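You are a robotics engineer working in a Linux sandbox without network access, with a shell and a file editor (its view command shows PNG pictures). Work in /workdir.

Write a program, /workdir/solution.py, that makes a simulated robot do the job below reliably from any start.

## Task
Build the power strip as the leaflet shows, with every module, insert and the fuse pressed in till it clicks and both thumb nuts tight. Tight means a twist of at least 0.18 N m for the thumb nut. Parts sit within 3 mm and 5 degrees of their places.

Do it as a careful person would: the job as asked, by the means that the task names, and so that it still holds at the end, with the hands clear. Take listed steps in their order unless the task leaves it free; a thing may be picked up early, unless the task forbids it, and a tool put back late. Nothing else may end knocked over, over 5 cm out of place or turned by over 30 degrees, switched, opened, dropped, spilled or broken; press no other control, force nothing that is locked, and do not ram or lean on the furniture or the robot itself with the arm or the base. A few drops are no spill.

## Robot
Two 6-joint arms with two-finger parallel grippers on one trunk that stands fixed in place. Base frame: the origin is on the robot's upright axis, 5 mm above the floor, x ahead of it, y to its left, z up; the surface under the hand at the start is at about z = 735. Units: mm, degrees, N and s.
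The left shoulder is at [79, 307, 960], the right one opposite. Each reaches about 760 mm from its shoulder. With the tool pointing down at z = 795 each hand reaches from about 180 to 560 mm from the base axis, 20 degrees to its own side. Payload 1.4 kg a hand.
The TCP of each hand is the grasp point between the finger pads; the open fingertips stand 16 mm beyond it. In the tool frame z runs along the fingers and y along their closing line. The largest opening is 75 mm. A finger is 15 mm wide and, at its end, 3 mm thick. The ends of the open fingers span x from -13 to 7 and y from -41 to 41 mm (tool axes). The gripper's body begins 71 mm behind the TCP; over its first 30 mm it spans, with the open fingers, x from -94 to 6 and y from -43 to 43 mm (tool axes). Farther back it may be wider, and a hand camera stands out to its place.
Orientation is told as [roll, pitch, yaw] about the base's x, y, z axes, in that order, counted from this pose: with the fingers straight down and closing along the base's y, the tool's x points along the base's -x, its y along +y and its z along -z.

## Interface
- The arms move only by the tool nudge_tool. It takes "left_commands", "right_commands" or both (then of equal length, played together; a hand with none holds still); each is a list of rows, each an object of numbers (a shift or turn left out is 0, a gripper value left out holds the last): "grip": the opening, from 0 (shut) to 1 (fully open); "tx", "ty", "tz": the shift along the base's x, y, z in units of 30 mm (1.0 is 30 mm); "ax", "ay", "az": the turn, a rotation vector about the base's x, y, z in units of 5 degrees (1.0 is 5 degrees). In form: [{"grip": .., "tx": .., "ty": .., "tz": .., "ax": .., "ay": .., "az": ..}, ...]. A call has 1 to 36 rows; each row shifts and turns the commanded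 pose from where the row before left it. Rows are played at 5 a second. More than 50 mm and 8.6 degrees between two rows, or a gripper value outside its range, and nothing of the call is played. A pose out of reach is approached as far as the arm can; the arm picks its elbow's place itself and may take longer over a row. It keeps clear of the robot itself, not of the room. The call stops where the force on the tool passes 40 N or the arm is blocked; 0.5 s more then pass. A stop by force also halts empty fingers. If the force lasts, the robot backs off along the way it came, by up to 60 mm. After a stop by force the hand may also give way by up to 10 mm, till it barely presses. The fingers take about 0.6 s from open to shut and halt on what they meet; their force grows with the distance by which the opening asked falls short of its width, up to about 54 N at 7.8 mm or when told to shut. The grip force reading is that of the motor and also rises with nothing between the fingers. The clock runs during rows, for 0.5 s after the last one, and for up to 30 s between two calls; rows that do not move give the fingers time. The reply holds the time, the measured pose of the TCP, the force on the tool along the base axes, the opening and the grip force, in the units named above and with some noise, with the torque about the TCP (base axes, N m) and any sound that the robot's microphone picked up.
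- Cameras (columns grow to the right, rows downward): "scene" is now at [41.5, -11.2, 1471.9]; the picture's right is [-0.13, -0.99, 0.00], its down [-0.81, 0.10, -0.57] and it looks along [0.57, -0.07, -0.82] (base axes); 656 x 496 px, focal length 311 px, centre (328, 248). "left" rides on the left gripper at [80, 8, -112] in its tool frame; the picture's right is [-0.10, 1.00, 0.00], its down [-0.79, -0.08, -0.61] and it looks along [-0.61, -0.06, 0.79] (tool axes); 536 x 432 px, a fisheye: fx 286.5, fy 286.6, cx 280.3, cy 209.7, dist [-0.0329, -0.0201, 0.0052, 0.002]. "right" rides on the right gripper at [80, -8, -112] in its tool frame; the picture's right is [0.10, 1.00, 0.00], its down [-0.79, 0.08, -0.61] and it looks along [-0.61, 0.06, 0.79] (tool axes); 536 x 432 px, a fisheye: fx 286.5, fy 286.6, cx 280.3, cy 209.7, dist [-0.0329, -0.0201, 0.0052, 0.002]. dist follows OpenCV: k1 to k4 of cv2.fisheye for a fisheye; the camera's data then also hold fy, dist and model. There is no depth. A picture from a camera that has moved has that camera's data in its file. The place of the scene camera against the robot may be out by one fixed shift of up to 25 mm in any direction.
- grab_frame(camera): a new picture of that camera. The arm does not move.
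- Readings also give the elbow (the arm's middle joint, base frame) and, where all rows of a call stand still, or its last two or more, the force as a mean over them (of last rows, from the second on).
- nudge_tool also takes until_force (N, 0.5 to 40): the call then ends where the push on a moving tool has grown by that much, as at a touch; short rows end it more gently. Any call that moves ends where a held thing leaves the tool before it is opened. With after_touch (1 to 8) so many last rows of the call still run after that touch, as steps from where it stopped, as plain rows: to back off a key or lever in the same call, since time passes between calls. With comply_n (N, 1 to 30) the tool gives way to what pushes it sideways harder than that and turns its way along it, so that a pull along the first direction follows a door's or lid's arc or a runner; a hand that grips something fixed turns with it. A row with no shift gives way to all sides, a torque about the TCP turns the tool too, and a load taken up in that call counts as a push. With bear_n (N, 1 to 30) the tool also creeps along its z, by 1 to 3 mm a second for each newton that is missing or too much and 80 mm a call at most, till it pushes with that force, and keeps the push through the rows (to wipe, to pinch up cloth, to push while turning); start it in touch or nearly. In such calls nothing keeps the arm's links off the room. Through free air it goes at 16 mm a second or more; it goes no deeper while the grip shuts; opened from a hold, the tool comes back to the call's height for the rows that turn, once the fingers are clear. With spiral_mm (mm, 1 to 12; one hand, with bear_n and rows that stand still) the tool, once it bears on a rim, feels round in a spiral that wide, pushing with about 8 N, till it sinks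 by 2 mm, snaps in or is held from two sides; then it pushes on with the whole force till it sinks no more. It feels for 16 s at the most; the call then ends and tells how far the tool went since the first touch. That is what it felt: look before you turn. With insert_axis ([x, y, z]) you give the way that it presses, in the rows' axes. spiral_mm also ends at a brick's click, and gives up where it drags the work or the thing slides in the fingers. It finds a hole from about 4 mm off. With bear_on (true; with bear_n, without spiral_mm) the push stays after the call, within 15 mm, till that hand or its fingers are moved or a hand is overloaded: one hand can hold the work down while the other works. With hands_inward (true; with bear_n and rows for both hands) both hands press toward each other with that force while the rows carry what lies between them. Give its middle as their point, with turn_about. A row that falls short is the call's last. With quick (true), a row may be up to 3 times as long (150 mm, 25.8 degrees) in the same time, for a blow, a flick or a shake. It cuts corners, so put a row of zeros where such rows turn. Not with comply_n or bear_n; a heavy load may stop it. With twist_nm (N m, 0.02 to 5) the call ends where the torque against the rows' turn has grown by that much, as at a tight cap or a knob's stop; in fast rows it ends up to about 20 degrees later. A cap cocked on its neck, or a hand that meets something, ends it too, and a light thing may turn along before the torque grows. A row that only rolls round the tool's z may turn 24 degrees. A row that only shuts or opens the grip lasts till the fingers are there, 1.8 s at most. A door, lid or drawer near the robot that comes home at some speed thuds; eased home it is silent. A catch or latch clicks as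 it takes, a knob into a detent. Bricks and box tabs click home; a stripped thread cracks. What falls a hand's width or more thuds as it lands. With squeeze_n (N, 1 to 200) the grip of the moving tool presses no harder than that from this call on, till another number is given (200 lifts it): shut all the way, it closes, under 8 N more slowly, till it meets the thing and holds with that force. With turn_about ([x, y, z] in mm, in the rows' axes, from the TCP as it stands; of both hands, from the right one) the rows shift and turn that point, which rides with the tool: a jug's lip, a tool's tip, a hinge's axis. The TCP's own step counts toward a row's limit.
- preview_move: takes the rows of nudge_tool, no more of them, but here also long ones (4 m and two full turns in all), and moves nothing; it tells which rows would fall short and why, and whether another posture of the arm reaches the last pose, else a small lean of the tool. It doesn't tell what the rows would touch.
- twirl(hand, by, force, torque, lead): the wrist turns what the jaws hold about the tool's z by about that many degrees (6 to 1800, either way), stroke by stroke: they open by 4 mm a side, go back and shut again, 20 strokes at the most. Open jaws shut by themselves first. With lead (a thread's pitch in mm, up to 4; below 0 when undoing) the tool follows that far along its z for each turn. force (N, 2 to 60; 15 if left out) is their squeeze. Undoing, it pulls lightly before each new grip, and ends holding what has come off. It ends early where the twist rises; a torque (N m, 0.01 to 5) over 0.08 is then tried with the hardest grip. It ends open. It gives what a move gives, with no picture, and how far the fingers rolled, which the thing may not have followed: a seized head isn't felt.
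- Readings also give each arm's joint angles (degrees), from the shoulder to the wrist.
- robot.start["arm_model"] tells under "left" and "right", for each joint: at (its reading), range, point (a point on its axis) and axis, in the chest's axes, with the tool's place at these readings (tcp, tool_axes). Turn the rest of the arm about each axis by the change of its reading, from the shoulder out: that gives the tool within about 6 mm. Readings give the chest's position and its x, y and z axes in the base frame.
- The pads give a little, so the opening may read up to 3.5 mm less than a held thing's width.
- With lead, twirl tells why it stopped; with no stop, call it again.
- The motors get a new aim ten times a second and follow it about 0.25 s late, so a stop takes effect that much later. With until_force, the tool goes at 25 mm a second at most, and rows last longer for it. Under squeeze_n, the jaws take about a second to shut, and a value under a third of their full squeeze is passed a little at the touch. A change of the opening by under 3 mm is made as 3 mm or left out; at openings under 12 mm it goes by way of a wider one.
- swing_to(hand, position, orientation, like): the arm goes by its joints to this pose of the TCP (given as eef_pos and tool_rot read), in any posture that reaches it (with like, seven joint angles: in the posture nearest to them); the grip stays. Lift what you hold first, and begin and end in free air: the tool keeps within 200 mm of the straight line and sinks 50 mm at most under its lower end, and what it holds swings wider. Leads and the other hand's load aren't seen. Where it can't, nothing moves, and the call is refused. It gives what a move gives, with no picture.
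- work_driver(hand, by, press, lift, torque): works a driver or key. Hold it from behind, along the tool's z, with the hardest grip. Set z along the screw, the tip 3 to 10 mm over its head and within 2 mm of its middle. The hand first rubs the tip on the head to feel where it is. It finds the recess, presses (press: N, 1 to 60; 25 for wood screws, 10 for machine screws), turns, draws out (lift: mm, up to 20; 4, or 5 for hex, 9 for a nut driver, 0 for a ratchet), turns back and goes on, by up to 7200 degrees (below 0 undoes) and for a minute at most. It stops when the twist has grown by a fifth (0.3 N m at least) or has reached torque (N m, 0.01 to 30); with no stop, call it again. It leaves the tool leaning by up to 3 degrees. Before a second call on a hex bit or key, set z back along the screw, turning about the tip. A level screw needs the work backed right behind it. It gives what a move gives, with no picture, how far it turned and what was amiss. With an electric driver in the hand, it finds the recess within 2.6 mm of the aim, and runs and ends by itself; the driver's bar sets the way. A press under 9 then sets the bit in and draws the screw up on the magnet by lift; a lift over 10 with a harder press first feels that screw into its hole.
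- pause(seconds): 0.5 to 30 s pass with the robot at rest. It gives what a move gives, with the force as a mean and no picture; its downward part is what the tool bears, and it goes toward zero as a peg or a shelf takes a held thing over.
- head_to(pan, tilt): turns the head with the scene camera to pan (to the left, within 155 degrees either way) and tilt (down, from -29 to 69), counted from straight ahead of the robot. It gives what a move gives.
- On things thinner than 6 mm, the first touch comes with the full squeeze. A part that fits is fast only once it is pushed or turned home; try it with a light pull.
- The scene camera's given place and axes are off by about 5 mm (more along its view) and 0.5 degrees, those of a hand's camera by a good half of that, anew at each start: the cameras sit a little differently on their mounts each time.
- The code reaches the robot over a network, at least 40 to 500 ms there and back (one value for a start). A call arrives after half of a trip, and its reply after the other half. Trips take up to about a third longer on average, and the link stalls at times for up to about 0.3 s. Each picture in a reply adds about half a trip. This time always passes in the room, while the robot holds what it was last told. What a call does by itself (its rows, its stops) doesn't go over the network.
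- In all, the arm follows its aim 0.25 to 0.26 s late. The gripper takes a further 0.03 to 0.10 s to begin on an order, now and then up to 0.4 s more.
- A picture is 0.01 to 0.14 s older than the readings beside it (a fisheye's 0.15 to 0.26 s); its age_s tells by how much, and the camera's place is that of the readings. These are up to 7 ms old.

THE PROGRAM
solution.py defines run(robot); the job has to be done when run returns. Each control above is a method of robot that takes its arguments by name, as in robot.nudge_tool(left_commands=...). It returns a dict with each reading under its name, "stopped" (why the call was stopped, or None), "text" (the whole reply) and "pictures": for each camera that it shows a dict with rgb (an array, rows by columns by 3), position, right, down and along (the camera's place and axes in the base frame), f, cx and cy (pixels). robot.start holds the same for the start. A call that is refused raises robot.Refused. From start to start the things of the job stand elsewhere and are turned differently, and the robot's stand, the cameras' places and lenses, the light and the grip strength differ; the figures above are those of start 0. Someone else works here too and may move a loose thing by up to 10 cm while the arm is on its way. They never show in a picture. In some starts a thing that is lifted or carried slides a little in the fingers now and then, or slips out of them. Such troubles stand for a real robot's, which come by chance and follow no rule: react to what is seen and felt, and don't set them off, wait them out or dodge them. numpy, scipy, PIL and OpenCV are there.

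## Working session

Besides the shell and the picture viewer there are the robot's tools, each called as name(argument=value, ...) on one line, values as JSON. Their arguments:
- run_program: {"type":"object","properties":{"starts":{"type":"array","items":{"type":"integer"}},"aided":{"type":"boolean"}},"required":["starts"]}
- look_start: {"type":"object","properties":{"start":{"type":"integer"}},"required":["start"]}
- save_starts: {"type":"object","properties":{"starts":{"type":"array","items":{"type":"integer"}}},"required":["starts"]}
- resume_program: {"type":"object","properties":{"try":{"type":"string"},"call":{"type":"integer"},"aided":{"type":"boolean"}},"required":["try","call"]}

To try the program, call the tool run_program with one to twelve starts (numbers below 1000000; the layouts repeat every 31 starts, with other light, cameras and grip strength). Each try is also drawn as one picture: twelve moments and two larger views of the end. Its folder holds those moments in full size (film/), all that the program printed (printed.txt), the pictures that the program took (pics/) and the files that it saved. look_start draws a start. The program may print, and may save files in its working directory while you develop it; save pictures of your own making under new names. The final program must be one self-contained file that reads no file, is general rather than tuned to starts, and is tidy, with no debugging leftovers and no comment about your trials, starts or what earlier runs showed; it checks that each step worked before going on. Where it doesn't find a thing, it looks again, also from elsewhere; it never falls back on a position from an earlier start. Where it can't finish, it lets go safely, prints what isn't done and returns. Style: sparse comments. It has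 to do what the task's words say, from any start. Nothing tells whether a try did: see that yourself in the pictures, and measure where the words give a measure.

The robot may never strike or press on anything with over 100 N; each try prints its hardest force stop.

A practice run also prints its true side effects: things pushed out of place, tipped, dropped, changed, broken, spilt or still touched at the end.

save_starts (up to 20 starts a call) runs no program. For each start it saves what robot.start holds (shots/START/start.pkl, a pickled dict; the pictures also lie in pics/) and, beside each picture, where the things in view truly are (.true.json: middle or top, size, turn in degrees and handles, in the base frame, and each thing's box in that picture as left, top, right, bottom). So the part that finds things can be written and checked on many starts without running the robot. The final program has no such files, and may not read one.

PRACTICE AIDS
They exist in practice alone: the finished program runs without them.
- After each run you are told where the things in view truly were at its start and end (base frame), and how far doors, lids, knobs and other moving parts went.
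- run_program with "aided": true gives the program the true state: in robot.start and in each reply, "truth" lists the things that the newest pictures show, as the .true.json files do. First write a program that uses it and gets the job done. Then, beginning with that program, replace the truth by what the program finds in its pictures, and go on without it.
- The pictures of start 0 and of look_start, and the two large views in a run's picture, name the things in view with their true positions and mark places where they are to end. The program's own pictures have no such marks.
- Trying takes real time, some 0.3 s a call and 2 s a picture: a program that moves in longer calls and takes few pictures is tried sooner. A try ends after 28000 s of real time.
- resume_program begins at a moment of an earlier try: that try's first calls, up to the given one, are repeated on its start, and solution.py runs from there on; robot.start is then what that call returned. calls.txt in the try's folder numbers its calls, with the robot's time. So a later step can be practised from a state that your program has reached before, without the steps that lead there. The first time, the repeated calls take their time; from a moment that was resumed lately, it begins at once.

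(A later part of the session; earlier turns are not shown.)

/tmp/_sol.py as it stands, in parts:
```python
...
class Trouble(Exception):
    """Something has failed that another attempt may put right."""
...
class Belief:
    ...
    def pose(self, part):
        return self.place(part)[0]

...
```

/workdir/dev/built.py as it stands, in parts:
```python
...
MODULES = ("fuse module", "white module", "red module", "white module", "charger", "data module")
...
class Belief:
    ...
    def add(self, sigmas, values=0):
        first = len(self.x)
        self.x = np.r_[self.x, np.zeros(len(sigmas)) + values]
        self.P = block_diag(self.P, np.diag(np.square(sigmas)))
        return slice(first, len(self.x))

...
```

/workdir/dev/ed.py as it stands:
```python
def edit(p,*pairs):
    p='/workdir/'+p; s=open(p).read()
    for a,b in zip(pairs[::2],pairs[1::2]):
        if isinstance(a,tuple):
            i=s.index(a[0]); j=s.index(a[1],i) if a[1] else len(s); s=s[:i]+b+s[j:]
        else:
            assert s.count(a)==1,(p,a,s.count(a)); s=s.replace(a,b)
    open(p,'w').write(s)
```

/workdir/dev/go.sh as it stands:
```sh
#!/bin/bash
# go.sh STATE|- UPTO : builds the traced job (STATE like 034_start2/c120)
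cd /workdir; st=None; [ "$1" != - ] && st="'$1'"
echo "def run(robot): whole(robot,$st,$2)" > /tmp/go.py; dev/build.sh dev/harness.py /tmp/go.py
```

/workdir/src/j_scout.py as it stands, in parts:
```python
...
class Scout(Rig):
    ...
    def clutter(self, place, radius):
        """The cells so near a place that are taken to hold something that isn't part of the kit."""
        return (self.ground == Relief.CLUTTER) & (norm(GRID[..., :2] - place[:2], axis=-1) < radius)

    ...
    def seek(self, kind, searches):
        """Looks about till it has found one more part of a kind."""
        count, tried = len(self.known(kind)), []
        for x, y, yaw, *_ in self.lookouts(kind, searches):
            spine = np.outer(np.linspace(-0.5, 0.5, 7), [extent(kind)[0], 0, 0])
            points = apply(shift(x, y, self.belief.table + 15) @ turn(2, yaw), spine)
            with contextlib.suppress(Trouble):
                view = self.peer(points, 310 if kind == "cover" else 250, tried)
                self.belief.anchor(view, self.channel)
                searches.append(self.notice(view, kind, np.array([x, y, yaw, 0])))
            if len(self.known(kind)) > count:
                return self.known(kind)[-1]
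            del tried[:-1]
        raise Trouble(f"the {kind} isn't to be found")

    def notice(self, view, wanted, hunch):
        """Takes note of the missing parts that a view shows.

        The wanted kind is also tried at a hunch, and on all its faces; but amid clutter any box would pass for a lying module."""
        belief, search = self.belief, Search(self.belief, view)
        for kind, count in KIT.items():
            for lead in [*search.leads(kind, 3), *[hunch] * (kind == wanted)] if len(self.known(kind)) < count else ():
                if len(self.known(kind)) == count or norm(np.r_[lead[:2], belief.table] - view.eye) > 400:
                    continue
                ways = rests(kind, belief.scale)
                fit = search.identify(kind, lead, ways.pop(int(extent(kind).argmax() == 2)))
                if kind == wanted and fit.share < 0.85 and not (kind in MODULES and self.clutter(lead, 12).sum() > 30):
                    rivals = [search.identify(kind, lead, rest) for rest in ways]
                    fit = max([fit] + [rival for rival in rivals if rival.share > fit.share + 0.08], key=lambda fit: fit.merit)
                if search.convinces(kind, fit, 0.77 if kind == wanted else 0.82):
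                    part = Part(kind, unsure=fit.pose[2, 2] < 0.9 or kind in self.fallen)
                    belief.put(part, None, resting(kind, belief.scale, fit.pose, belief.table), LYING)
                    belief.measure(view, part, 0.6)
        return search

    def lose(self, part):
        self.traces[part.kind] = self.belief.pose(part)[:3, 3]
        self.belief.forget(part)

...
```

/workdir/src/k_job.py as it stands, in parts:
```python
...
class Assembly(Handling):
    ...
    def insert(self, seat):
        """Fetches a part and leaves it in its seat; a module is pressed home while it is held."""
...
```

```bash
cd /workdir; cat src/k_job.py
```

```text
# ---------------------------------------------------------------- handling

ROUGH, FINE = np.array([1.2, 1.2, 1.3, 2, 2, 2]), np.array([0.5, 0.5, 1.5, 1, 1, 0.8])


class Handling(Scout):
    """Takes parts up, puts them down and regrasps them."""

    def planner(self, *without):
        return Planner(self.belief, self.arms, self.relief(*without))

    def look(self, arm, *parts):
        """Takes a picture and learns from the channel and these parts; gives the fit of each."""
        view = self.picture(arm)
        return [self.belief.anchor(view, self.channel)] + [self.belief.verify(view, part) for part in parts]

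    def rise(self, arm, height=HOVER, **options):
        self.glide(arm, raised(self.tool(arm), height), rest=4, **options)

    def approach(self, part, arm, hold, gap):
        """Hovers over a tool pose that is given in a loose part's frame; gives that pose after a fresh look."""
        planned = self.belief.pose(part) @ hold
        self.banned.append((arm, planned))
        self.travel(arm, raised(planned, HOVER), gap=gap, rest=4)
        self.confirm(self.picture(arm), part)
        tool = self.belief.pose(part) @ hold
        if np.abs(offset(planned, tool)).max() > 12:
            self.banned.pop()
            raise Trouble(f"the {part.kind} lies otherwise than planned")
        return tool

    def take(self, part, move):
        arm, belief = move.arm, self.belief
        tool = self.approach(part, arm, move.grasp, move.width + SPARE)
        self.glide(arm, raised(tool, 20))
        self.settle(arm, tool, ROUGH, shift(0, 0, 12), 3)
        arm.play(gap=0, rest=4)
        if abs(arm.gap + 0.65 - move.width) > 2 + move.skew / 2:
            raise Trouble(f"the fingers missed the {part.kind}")
        tool, ideal = self.tool(arm), inv(move.grasp)
        error = offset(np.eye(4), inv(tool) @ belief.pose(part) @ move.grasp) * [1, 0, 1, 0, 1, 0]
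        belief.put(part, arm, tool @ moved(np.eye(4), error) @ ideal, np.array([0.7, 0.3, 0.7, 0.6, 1.2, 0.6]) * (1 + move.skew / 3))
        self.lift(part, HOVER + 15)

    def lift(self, part, height):
        """Raises a held part, unless the channel comes up with it."""
        arm, tool = part.carrier, self.tool(part.carrier)
        if (np.abs(inv(self.belief.pose(self.channel)) @ self.belief.pose(part))[:2, 3] < [190, 10]).all():
            self.rise(arm, 25)
            if arm.burden() > 5:
                self.glide(arm, tool)
                self.let_go(part, 7)
                raise Trouble(f"the {part.kind} is stuck in the channel")
        self.glide(arm, raised(tool, height), rest=4)

    def carry(self, part, pose, tolerances, back=UP):
        arm, tool = part.carrier, pose @ inv(part.local)
        self.glide(arm, shift(20 * back) @ tool)
        self.settle(arm, tool, tolerances, part.local, 2, back)

    def let_go(self, part, spare, onto=None):
        arm = part.carrier
        arm.relax()
        self.belief.put(part, onto, self.belief.pose(part), [1, 1, 1.5, 1.5, 1.5, 2])
        arm.play(gap=arm.gap + spare, rest=3)
        self.rise(arm)

    def put_down(self, part, pose):
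        arm = part.carrier
        self.travel(arm, raised(pose, HOVER) @ inv(part.local), rest=4)
        self.look(arm, part)
        self.carry(part, raised(pose, 5), ROUGH * [3, 3, 2, 1, 1, 1])
        self.glide(arm, raised(pose, -2) @ inv(part.local), 2)
        self.let_go(part, SPARE)
        self.belief.put(part, None, shift(*self.belief.pose(part)[:2, 3] - pose[:2, 3], 0) @ pose, LYING)
        self.confirm(self.picture(arm), part)

    def fetch(self, kind, goals, force):
        """Gets a part of this kind into a hand, held so that it can go to a goal; gives the part and that goal."""
        for _ in range(8):
            loose = [part for part in self.known(kind) if not part.carrier] or [self.seek(kind, [])]
            self.inspect(loose[0])
            plans = [(self.planner(part).first_move(part, goals, force, self.banned), part) for part in loose]
            move, part = min(plans, key=lambda plan: plan[0].cost)
            doubtful = self.clutter(self.belief.pose(part)[:3, 3], extent(kind).max() / 2 + 28)
            if move.cost < np.inf:
                self.take(part, move)
                if move.final:
                    return part, move.target
                self.put_down(part, move.target)
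            elif doubtful.any():    # that may well be the part itself or its shadow
                self.ground[doubtful] = Relief.VOID
            else:
                self.draw_near(part)
        raise Trouble(f"the {kind} can't be turned the right way")

    def fingertips(self, planner, point, force):
        """The cost, arm and tool pose of the best way to set shut fingertips on a point."""
        leans = [turn(1, tilt) @ DOWN @ turn(2, roll) for tilt in range(0, 76, 8) for roll in (0, 90, 180, 270)]
        tools = (shift(point) @ YAWS[:, None] @ leans).reshape(-1, 4, 4)
        lowest = np.clip(-40 * tools[:, 2, :2], [-6, -2.5], [7, 2.5])
        tools = tools @ shift(-np.c_[lowest, np.full(len(tools), 16)])
        costs = np.array([planner.effort(arm, tools, -SPARE, force) for arm in self.arms]) + 4 * (1 + tools[:, 2, 2])
        for arm, tool in self.banned:
            costs[self.arms.index(arm)] += 2 * alike(tools, tool)
        return costs.min(), self.arms[costs.min(1).argmin()], tools[costs.min(0).argmin()]

    def draw_near(self, part):
        """Slides a part that can't be grasped into easier reach, with shut fingertips over its far edge or on its top."""
        belief, relief = self.belief, self.relief(part)
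        middle, steps = middle_of(part.kind, belief.scale, belief.pose(part)), np.arange(0, 81, 10)[:, None]
        inward = turn(2, (0, -25, 25, -50, 50))[:, :3, :3] @ unit(([300, np.copysign(200, middle[1]), 0] - middle) * [1, 1, 0])
        way = max(inward, key=lambda way: min(relief.room[relief.cell(middle + steps[2:] * way)].min(), 40))
        corners = apply(belief.pose(part), belief.body(part).corners()) - middle
        top, planner = middle + corners[:, 2].max() * UP, self.planner(part)
        hooking = self.fingertips(planner, top + ((corners @ way).min() - 8) * way - 7 * UP, 0)
        dragging = self.fingertips(planner, top + 4 * UP, 0)
        (cost, arm, tool), force = (hooking, 0) if hooking[0] < dragging[0] + 5 else (dragging, 4)
        if cost == np.inf:
            raise Trouble(f"no hand can reach the {part.kind}")
        tool = self.approach(part, arm, inv(belief.pose(part)) @ tool, 30)
        self.glide(arm, raised(tool, 16), gap=0)
        self.settle(arm, tool, 2 * ROUGH, shift(0, 0, 16), 2)
        self.lose(part)
        self.traces[part.kind] += 60 * way
        for tools in ([tool], shift(steps * way) @ tool):
            self.bear(arm, tools, 16 * UP, -force * UP)
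        arm.relax()
        self.rise(arm)

    def recover(self):
        """Gets the hands empty and clear after a trouble."""
        for arm in set(self.arms) - self.parked:
            part = self.load(arm)
            if part and arm.gap < 4:
                self.fallen.add(part.kind)
                self.lose(part)
            arm.relax()
            arm.play(gap=0 if self.load(arm) or arm.gap < 4 else arm.gap + 6, rest=3, squeeze_n=200)
            self.rise(arm)
        if self.channel in self.belief.parts:
            self.check_channel()
        for part in filter(None, map(self.load, self.arms)):
            planner, arm = self.planner(part), part.carrier
            rest = resting(part.kind, self.belief.scale, self.belief.pose(part), 0)
            stages, costs = planner.stages(part.kind, [shift(*-rest[:2, 3], 0) @ rest])
            costs = np.minimum(costs, 20) + np.minimum(planner.effort(arm, stages @ inv(part.local), arm.gap), 30)
            self.put_down(part, stages[costs.argmin()])


# ---------------------------------------------------------------- the job

SEATED = np.array([0.5, 0.4, 1.2, 0.4, 0.4, 0.4])   # how far a part may be off in its seat
WIGGLE = np.array([(0, 0, 0), (1, 0, 1), (-1, 0, -1), (0, 1, 0), (0, -1, 0), (0, 0, 0)])     # along x and y, about z
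NUT_TWIST = 0.3     # N m, well over what counts as tight, as the reading is rough


@dataclass(eq=False)
class Seat:
    """A part's place on the channel. The other heights count from there."""
    kind: str
    x: float
    z: float
    rim: float          # where the part first meets a rim
    inside: float       # where it has surely entered
    drops: tuple        # where the fingers may leave it
    push: float         # the force with which it is put in
    slant: float = 0.0  # it comes in at this slant along the channel, to keep off its neighbour
    part: Part = None
    done: bool = False
    twists: tuple = ()  # what the twist read while a nut ran freely
    turns: float = 0.0
    snug: bool = False


def leaflet_steps():
    return ([Seat(kind, (bay - 2.5) * BAY, FLOOR, WALL_TOP - FLOOR, 6, (0,), 10, 0.27 * (bay > 0)) for bay, kind in enumerate(MODULES)]
            + [Seat("end block", side * STUD_X, FLOOR, STUD_TOP - FLOOR, 7, (0, 24), 3) for side in (-1, 1)]
            + [Seat("fuse", -2.5 * BAY, FLOOR + 16, 20, 15, (9,), 5)]
            + [Seat(kind, 2.5 * BAY + side * POCKET_X, FLOOR + 20, 16, 11, (6,), 5)
               for kind, side in (("blue insert", -1), ("yellow insert", 1))]
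            + [Seat("cover", 0, 20.5, 22.6, 8, (0,), 5)]
            + [Seat("nut", side * STUD_X, 41.2, 14.4, 10.5, (6,), 4) for side in (-1, 1)])


class Assembly(Handling):
    """Carries out the leaflet's steps."""

    def __init__(self, robot):
        super().__init__(robot)
        self.seats = leaflet_steps()

    def build(self):
        self.survey()
        for seat in self.seats:
            self.persist(self.install, seat)
        self.persist(self.tighten, self.seats[-2])   # drawing down the second nut can ease the first

    def withdraw(self):
        """Ends with both hands empty and out of the way."""
        for attempt in range(3):
            with contextlib.suppress(Trouble):
                if attempt or not all(seat.done for seat in self.seats):
                    self.recover()
                for arm in self.arms:
                    self.park(arm)
                return

    def persist(self, step, seat, attempts=12):
        self.banned, seat.done = [], False
        for left in reversed(range(attempts)):
            try:
                if left < attempts - 1:
                    self.recover()
                step(seat)
                seat.done = True
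                return
            except Trouble as trouble:
                print(f"{seat.kind}: {trouble}")
                if not left:
                    raise

    def install(self, seat):
        if seat.part is None:
            self.insert(seat)
        if not seat.turns:
            self.admit(seat)
        if seat.kind == "nut":
            self.tighten(seat)
        elif self.hosts(seat):
            self.poke(seat)

    def hosts(self, seat):
        """The seats of the module that a fuse or an insert goes into: one or none."""
        return [other for other in self.seats[:6] if other.z < seat.z and abs(other.x - seat.x) < BAY / 3]

    def home(self, seat, like=None):
        """The pose of a part that is home in its seat, turned the way that is most like another pose."""
        base, place = self.channel, np.array([seat.x, 0, seat.z])
        for host in self.hosts(seat):
            base, place = host.part, place - [host.x, 0, host.z]
        poses = self.belief.pose(base) @ shift(place * self.belief.scale) @ twins(seat.kind)
        return poses[0 if like is None else (poses[:, :3, 0] @ like[:3, 0]).argmax()]

    def height(self, part, goal):
        return self.belief.pose(part)[2, 3] - goal[2, 3]

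    def sideways(self, seat):
        return self.belief.pose(self.channel)[:3, 0] * seat.slant

    def over(self, seat, goal, height):
        """The pose of a part that is so high on its way in."""
        return shift(self.sideways(seat) * max(height - seat.rim, 0)) @ raised(goal, height)

    def lower(self, seat, part, goal, depth):
        """Goes down, from the rim on in short steps, till the held part is stopped or is less than so high."""
        heights = np.arange(seat.rim * self.belief.scale + 17, depth - 11, -4)
        aims = self.run_up(part.carrier, [self.over(seat, goal, height) @ inv(part.local) for height in heights])
        for leg, height in zip(np.split(aims, range(10, len(aims), 2)), heights[6::2]):
            part.carrier.play(leg)
            if not depth < self.height(part, goal) < height + 4:
                break

    def press(self, part, goal, force, wiggle=WIGGLE[:1]):
        tools = raised(goal, self.height(part, goal)) @ turn(2, 3 * wiggle[:, 2]) @ inv(part.local)
        self.bear(part.carrier, tools, part.local[:3, 3], force * (0.45 * wiggle[:, :2] @ goal[:3, :2].T - UP))

    def press_home(self, part, goal, first):
        """Presses harder and harder till there is a click; gives whether there was one."""
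        with contextlib.suppress(Trouble):
            for force in np.arange(first, MOST_FORCE + 1, 3):
                if self.clicked() or part.carrier.force > MOST_FORCE - 4:
                    break
                self.press(part, goal, force)
        part.carrier.relax()
        return self.clicked()

    def aim_at(self, seat, arm, *parts):
        """Looks at a seat from where the hand is, and at these parts."""
        fits = self.look(arm, *(host.part for host in self.hosts(seat)), *parts)
        if not fits[0].good:
            raise Trouble("the channel isn't where it should be")
        return fits[-1].good

    def insert(self, seat):
        """Fetches a part and leaves it in its seat; a module is pressed home while it is held."""
        scale, module = self.belief.scale, seat in self.seats[:6]
        goals = [(raised(self.home(seat), drop * scale), 8 * rank) for rank, drop in enumerate(seat.drops)]
        part, target = self.fetch(seat.kind, goals, MOST_FORCE - 8 if module else seat.push)
        arm, rim, drop = part.carrier, seat.rim * scale, target[2, 3] - self.home(seat)[2, 3]
        self.travel(arm, self.over(seat, self.home(seat, target), rim + 50) @ inv(part.local), rest=4)
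        self.aim_at(seat, arm, part)
        for each in self.arms:
            each.clicked = False
        for effort in range(4):
            self.carry(part, self.over(seat, self.home(seat, target), rim + 22), FINE, UP + self.sideways(seat))
            self.aim_at(seat, arm, part)
            goal = self.home(seat, target)
            if self.enter(seat, part, goal, max(seat.inside * scale, drop + 3), effort):
                if not module or self.press_home(part, goal, 13) or self.press_home(part, goal, 19):
                    break
                self.lift(part, rim + 15)
                if effort:
                    raise Trouble(f"the {seat.kind} doesn't click")
        else:
            raise Trouble(f"the {seat.kind} doesn't find its way in")
        if self.height(part, goal) > drop + 4:
            self.press(part, goal, 3)
        try:
            self.let_go(part, 7, self.channel)
        finally:
            seat.part = part if part.carrier is self.channel else None

    def enter(self, seat, part, goal, inside, effort):
        """Pecks round the goal, with more effort wider and harder, till the held part sinks to the height that counts as inside.

        The spots spread most along the line of sight, as that is where the camera errs."""
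        arm, belief = part.carrier, self.belief
        sight = turn(2, bearing((goal - self.tool(arm) @ belief.mounts[arm])[:3, 3]))[:3, :3] * [1.6, 0.75, 0]
        wiggle = WIGGLE if seat.kind in ("end block", "cover", "nut") else WIGGLE[:1]
        for peck in range(6 + 3 * effort):
            spot = shift(sight @ turn(2, 137.5 * peck + 90 * effort)[:3, 0] * (0.4 + 0.1 * effort) * np.sqrt(peck)) @ goal
            self.lower(seat, part, spot, inside)
            height, before = self.height(part, goal), np.inf
            self.correct(arm, shift(offset(belief.pose(part), self.over(seat, spot, height))[:3]) @ self.tool(arm))
            while inside < height < before - 2.5 and not self.clicked():
                self.press(part, spot, seat.push * (1 + effort / 5), wiggle)
                height, before = self.height(part, goal), height
            if height <= inside and norm((belief.pose(part) - goal)[:2, 3]) < 6 or self.clicked():
                return True
            arm.relax()
            self.glide(arm, self.over(seat, goal, max(height, seat.rim) + 10) @ inv(part.local))
        return False

    def gauge(self, seat, view):
        """How high a part stands over its seat, as far as a view shows it there."""
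        belief, part = self.belief, seat.part
        belief.anchor(view, self.channel)
        goal, others = self.home(seat, belief.pose(part)), belief.bodies(part)
        heights = np.arange(0, seat.inside + 9, 2.5)
        fits = [refine(view, belief.body(part).at(raised(goal, height)), stiffness(SEATED), others, (3, 2)) for height in heights]
        belief.put(part, self.channel, raised(goal, heights[np.argmax([fit.merit for fit in fits])]), SEATED)
        return self.height(part, goal) if belief.measure(view, part, 0.55).good else np.inf

    def admit(self, seat):
        """Makes sure that a part has clicked or is seen far enough in its seat; if not, it counts as loose again."""
        belief, part, proud = self.belief, seat.part, seat.inside + 1 if seat.drops[0] else 3
        height, tried = 0 if self.clicked() else np.inf, []
        for arm in set(self.arms) - self.parked if height else ():
            height, tried = self.gauge(seat, self.picture(arm)), [self.tool(arm)]
        while height > proud and len(tried) < 3:
            top = apply(self.home(seat), [extent(seat.kind) * [0.4, 0, 1]])
            height = self.gauge(seat, self.peer(top, 200, tried, directions=YAWS[:, :3, :3] @ unit([1, 0, -1.3])))
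        if height > proud:
            seat.part = None
            belief.put(part, None, belief.pose(part), [2, 2, 3, 3, 3, 3])
            raise Trouble(f"the {seat.kind} doesn't sit in its place")
        belief.put(part, self.channel, raised(self.home(seat, belief.pose(part)), height * (height > 3)), SEATED)

    def poke(self, seat):
        """Presses a fuse or an insert home with shut fingertips."""
        top = apply(self.home(seat), extent(seat.kind)[2] * self.belief.scale * UP)
        cost, arm, tool = self.fingertips(self.planner(seat.part), top, MOST_FORCE - 8)
        if cost == np.inf:
            raise Trouble(f"no hand can press the {seat.kind}")
        self.banned.append((arm, tool))
        tips = Part(seat.kind, inv(tool) @ self.home(seat), arm)
        self.travel(arm, raised(tool, HOVER), gap=30, rest=4)
        self.aim_at(seat, arm)
        arm.play(gap=0, rest=2)
        self.lower(seat, tips, self.home(seat), -5)
        if not self.press_home(tips, self.home(seat), 7):
            raise Trouble(f"the {seat.kind} doesn't click")
        self.admit(seat)
        self.rise(arm)

    def stroke(self, seat):
        """The arm and the tool poses, from a nut's seat, of the best clockwise stroke that a hand can give it."""
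        planner, width = self.planner(seat.part), extent("nut")[0] * self.belief.scale
        best = 0, None, ()
        for arm, tilt in itertools.product(self.arms, range(-56, 37, 8)):
            arc = shift(11 * UP) @ turn(2, np.arange(540, 0, -7.5)) @ turn(1, tilt) @ DOWN @ shift(0, 0, BITE - 16)
            worth = 1 / (3 + planner.effort(arm, self.home(seat) @ arc, width - 6))
            runs, count = ndimage.label(worth > 0.55 * worth.max())
            for run in range(1, count + 1):
                best = max(best, (worth[runs == run].sum(), arm, arc[runs == run]), key=lambda way: way[0])
        if len(best[2]) < 4:
            raise Trouble("no hand can turn the nut")
        return best[1:]

    def tighten(self, seat):
        """Runs a nut down with a grip so light that it slips at the end, then twists it tight with a hard one."""
        belief, (arm, arc) = self.belief, self.stroke(seat)
        opening, turns = extent("nut")[0] * belief.scale + 11, (len(arc) - 1) * 7.5 / 360
        self.travel(arm, raised(self.home(seat) @ arc[0], HOVER), gap=opening, rest=4)
        self.aim_at(seat, arm)
        self.glide(arm, raised(self.home(seat) @ arc[0], 20))
        for count in range(int(12 / turns)):
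            tools = self.home(seat) @ arc
            self.settle(arm, tools[0], ROUGH * 1.5, shift(0, 0, 12), 2)
            path = np.array([belief.joints(arm, tool) for tool in tools])
            tight = self.wring(seat, arm, path) if seat.snug or seat.turns > 9 else self.spin(seat, arm, path)
            seat.turns += turns
            arm.relax()
            arm.play(gap=opening, rest=1, squeeze_n=200)
            belief.put(seat.part, self.channel, raised(self.home(seat), max(0, 6 - seat.turns)), SEATED)
            if tight:
                return self.rise(arm)
            arm.follow(path[norm(path - arm.q, axis=1).argmin()::-1], rest=1)
            if count % 3 == 2:
                self.aim_at(seat, arm)
        seat.turns, seat.twists, seat.snug = 0, (), False
        raise Trouble("the nut doesn't get tight")

    def spin(self, seat, arm, path):
        """Gives a nut a whole stroke with a light grip, and notes if it resists or slips. It isn't tight after that."""
        arm.play(gap=0, rest=1, squeeze_n=22)
        seat.snug = bool(seat.twists)
        with contextlib.suppress(Trouble):
            arm.follow(path + strain(arm.side, path, 12 * UP, -3 * UP) * (seat.turns < 1.2))
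            seat.snug = len(seat.twists) > 2 and arm.twist > np.median(seat.twists) + 0.1
            seat.twists += (arm.twist,) * (len(seat.twists) < 7)
        return False

    def wring(self, seat, arm, path):
        """Turns a nut on in small steps with a hard grip; gives whether it has got tight."""
        arm.play(gap=0, rest=3)
        twists, lead = [np.median(seat.twists or 0.08)], drag(arm.side, path[0]) * np.sign(path[1] - path[0])
        for aim in np.linspace(path[:-1], path[1:], 3, axis=1)[:, 1:].reshape(-1, 6):
            arm.play([aim + lead], rest=1)
            twists.append(arm.twist)
            seat.snug = np.mean(twists[-2:]) > twists[0] + NUT_TWIST
            if seat.snug:
                break
        return seat.snug


def run(robot):
    job = Assembly(robot)
    try:
        job.build()
    except Trouble as trouble:
        print(f"Giving up: {trouble}")
    job.withdraw()
    undone = [seat.kind for seat in job.seats if not seat.done]
    print("Not done: " + ", ".join(undone) if undone else "The power strip is built.")
```

```bash
cd /workdir; export OMP_NUM_THREADS=1; python - <<'E'
import sys; sys.path.insert(0,'dev')
from ed import edit
edit('src/j_scout.py',
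'''        raise Trouble(f"the {kind} isn't to be found")''','''        self.fallen.add(kind)
        raise Trouble(f"the {kind} isn't to be found")''',
'''                if kind == wanted and fit.share < 0.85 and not (kind in MODULES and self.clutter(lead, 12).sum() > 30):''',
'''                may_lie = kind not in MODULES or kind in self.fallen and self.clutter(lead, 12).sum() < 30
                if kind == wanted and fit.share < 0.85 and may_lie:''',
'''but amid clutter any box would pass''','''but any box would pass''',
'''        self.traces[part.kind] = self.belief.pose(part)[:3, 3]
''','''        pose = self.belief.pose(part)
        if part.carrier or pose[2, 2] < 0.9:
            self.fallen.add(part.kind)
        self.traces[part.kind] = pose[:3, 3]
''')
edit('src/k_job.py','''                self.fallen.add(part.kind)
''','')
E
dev/go.sh - 15; cat solution.py | tail -5
```

```text
import sys
sys.path.insert(0, "/workdir/dev")
from built import run
```

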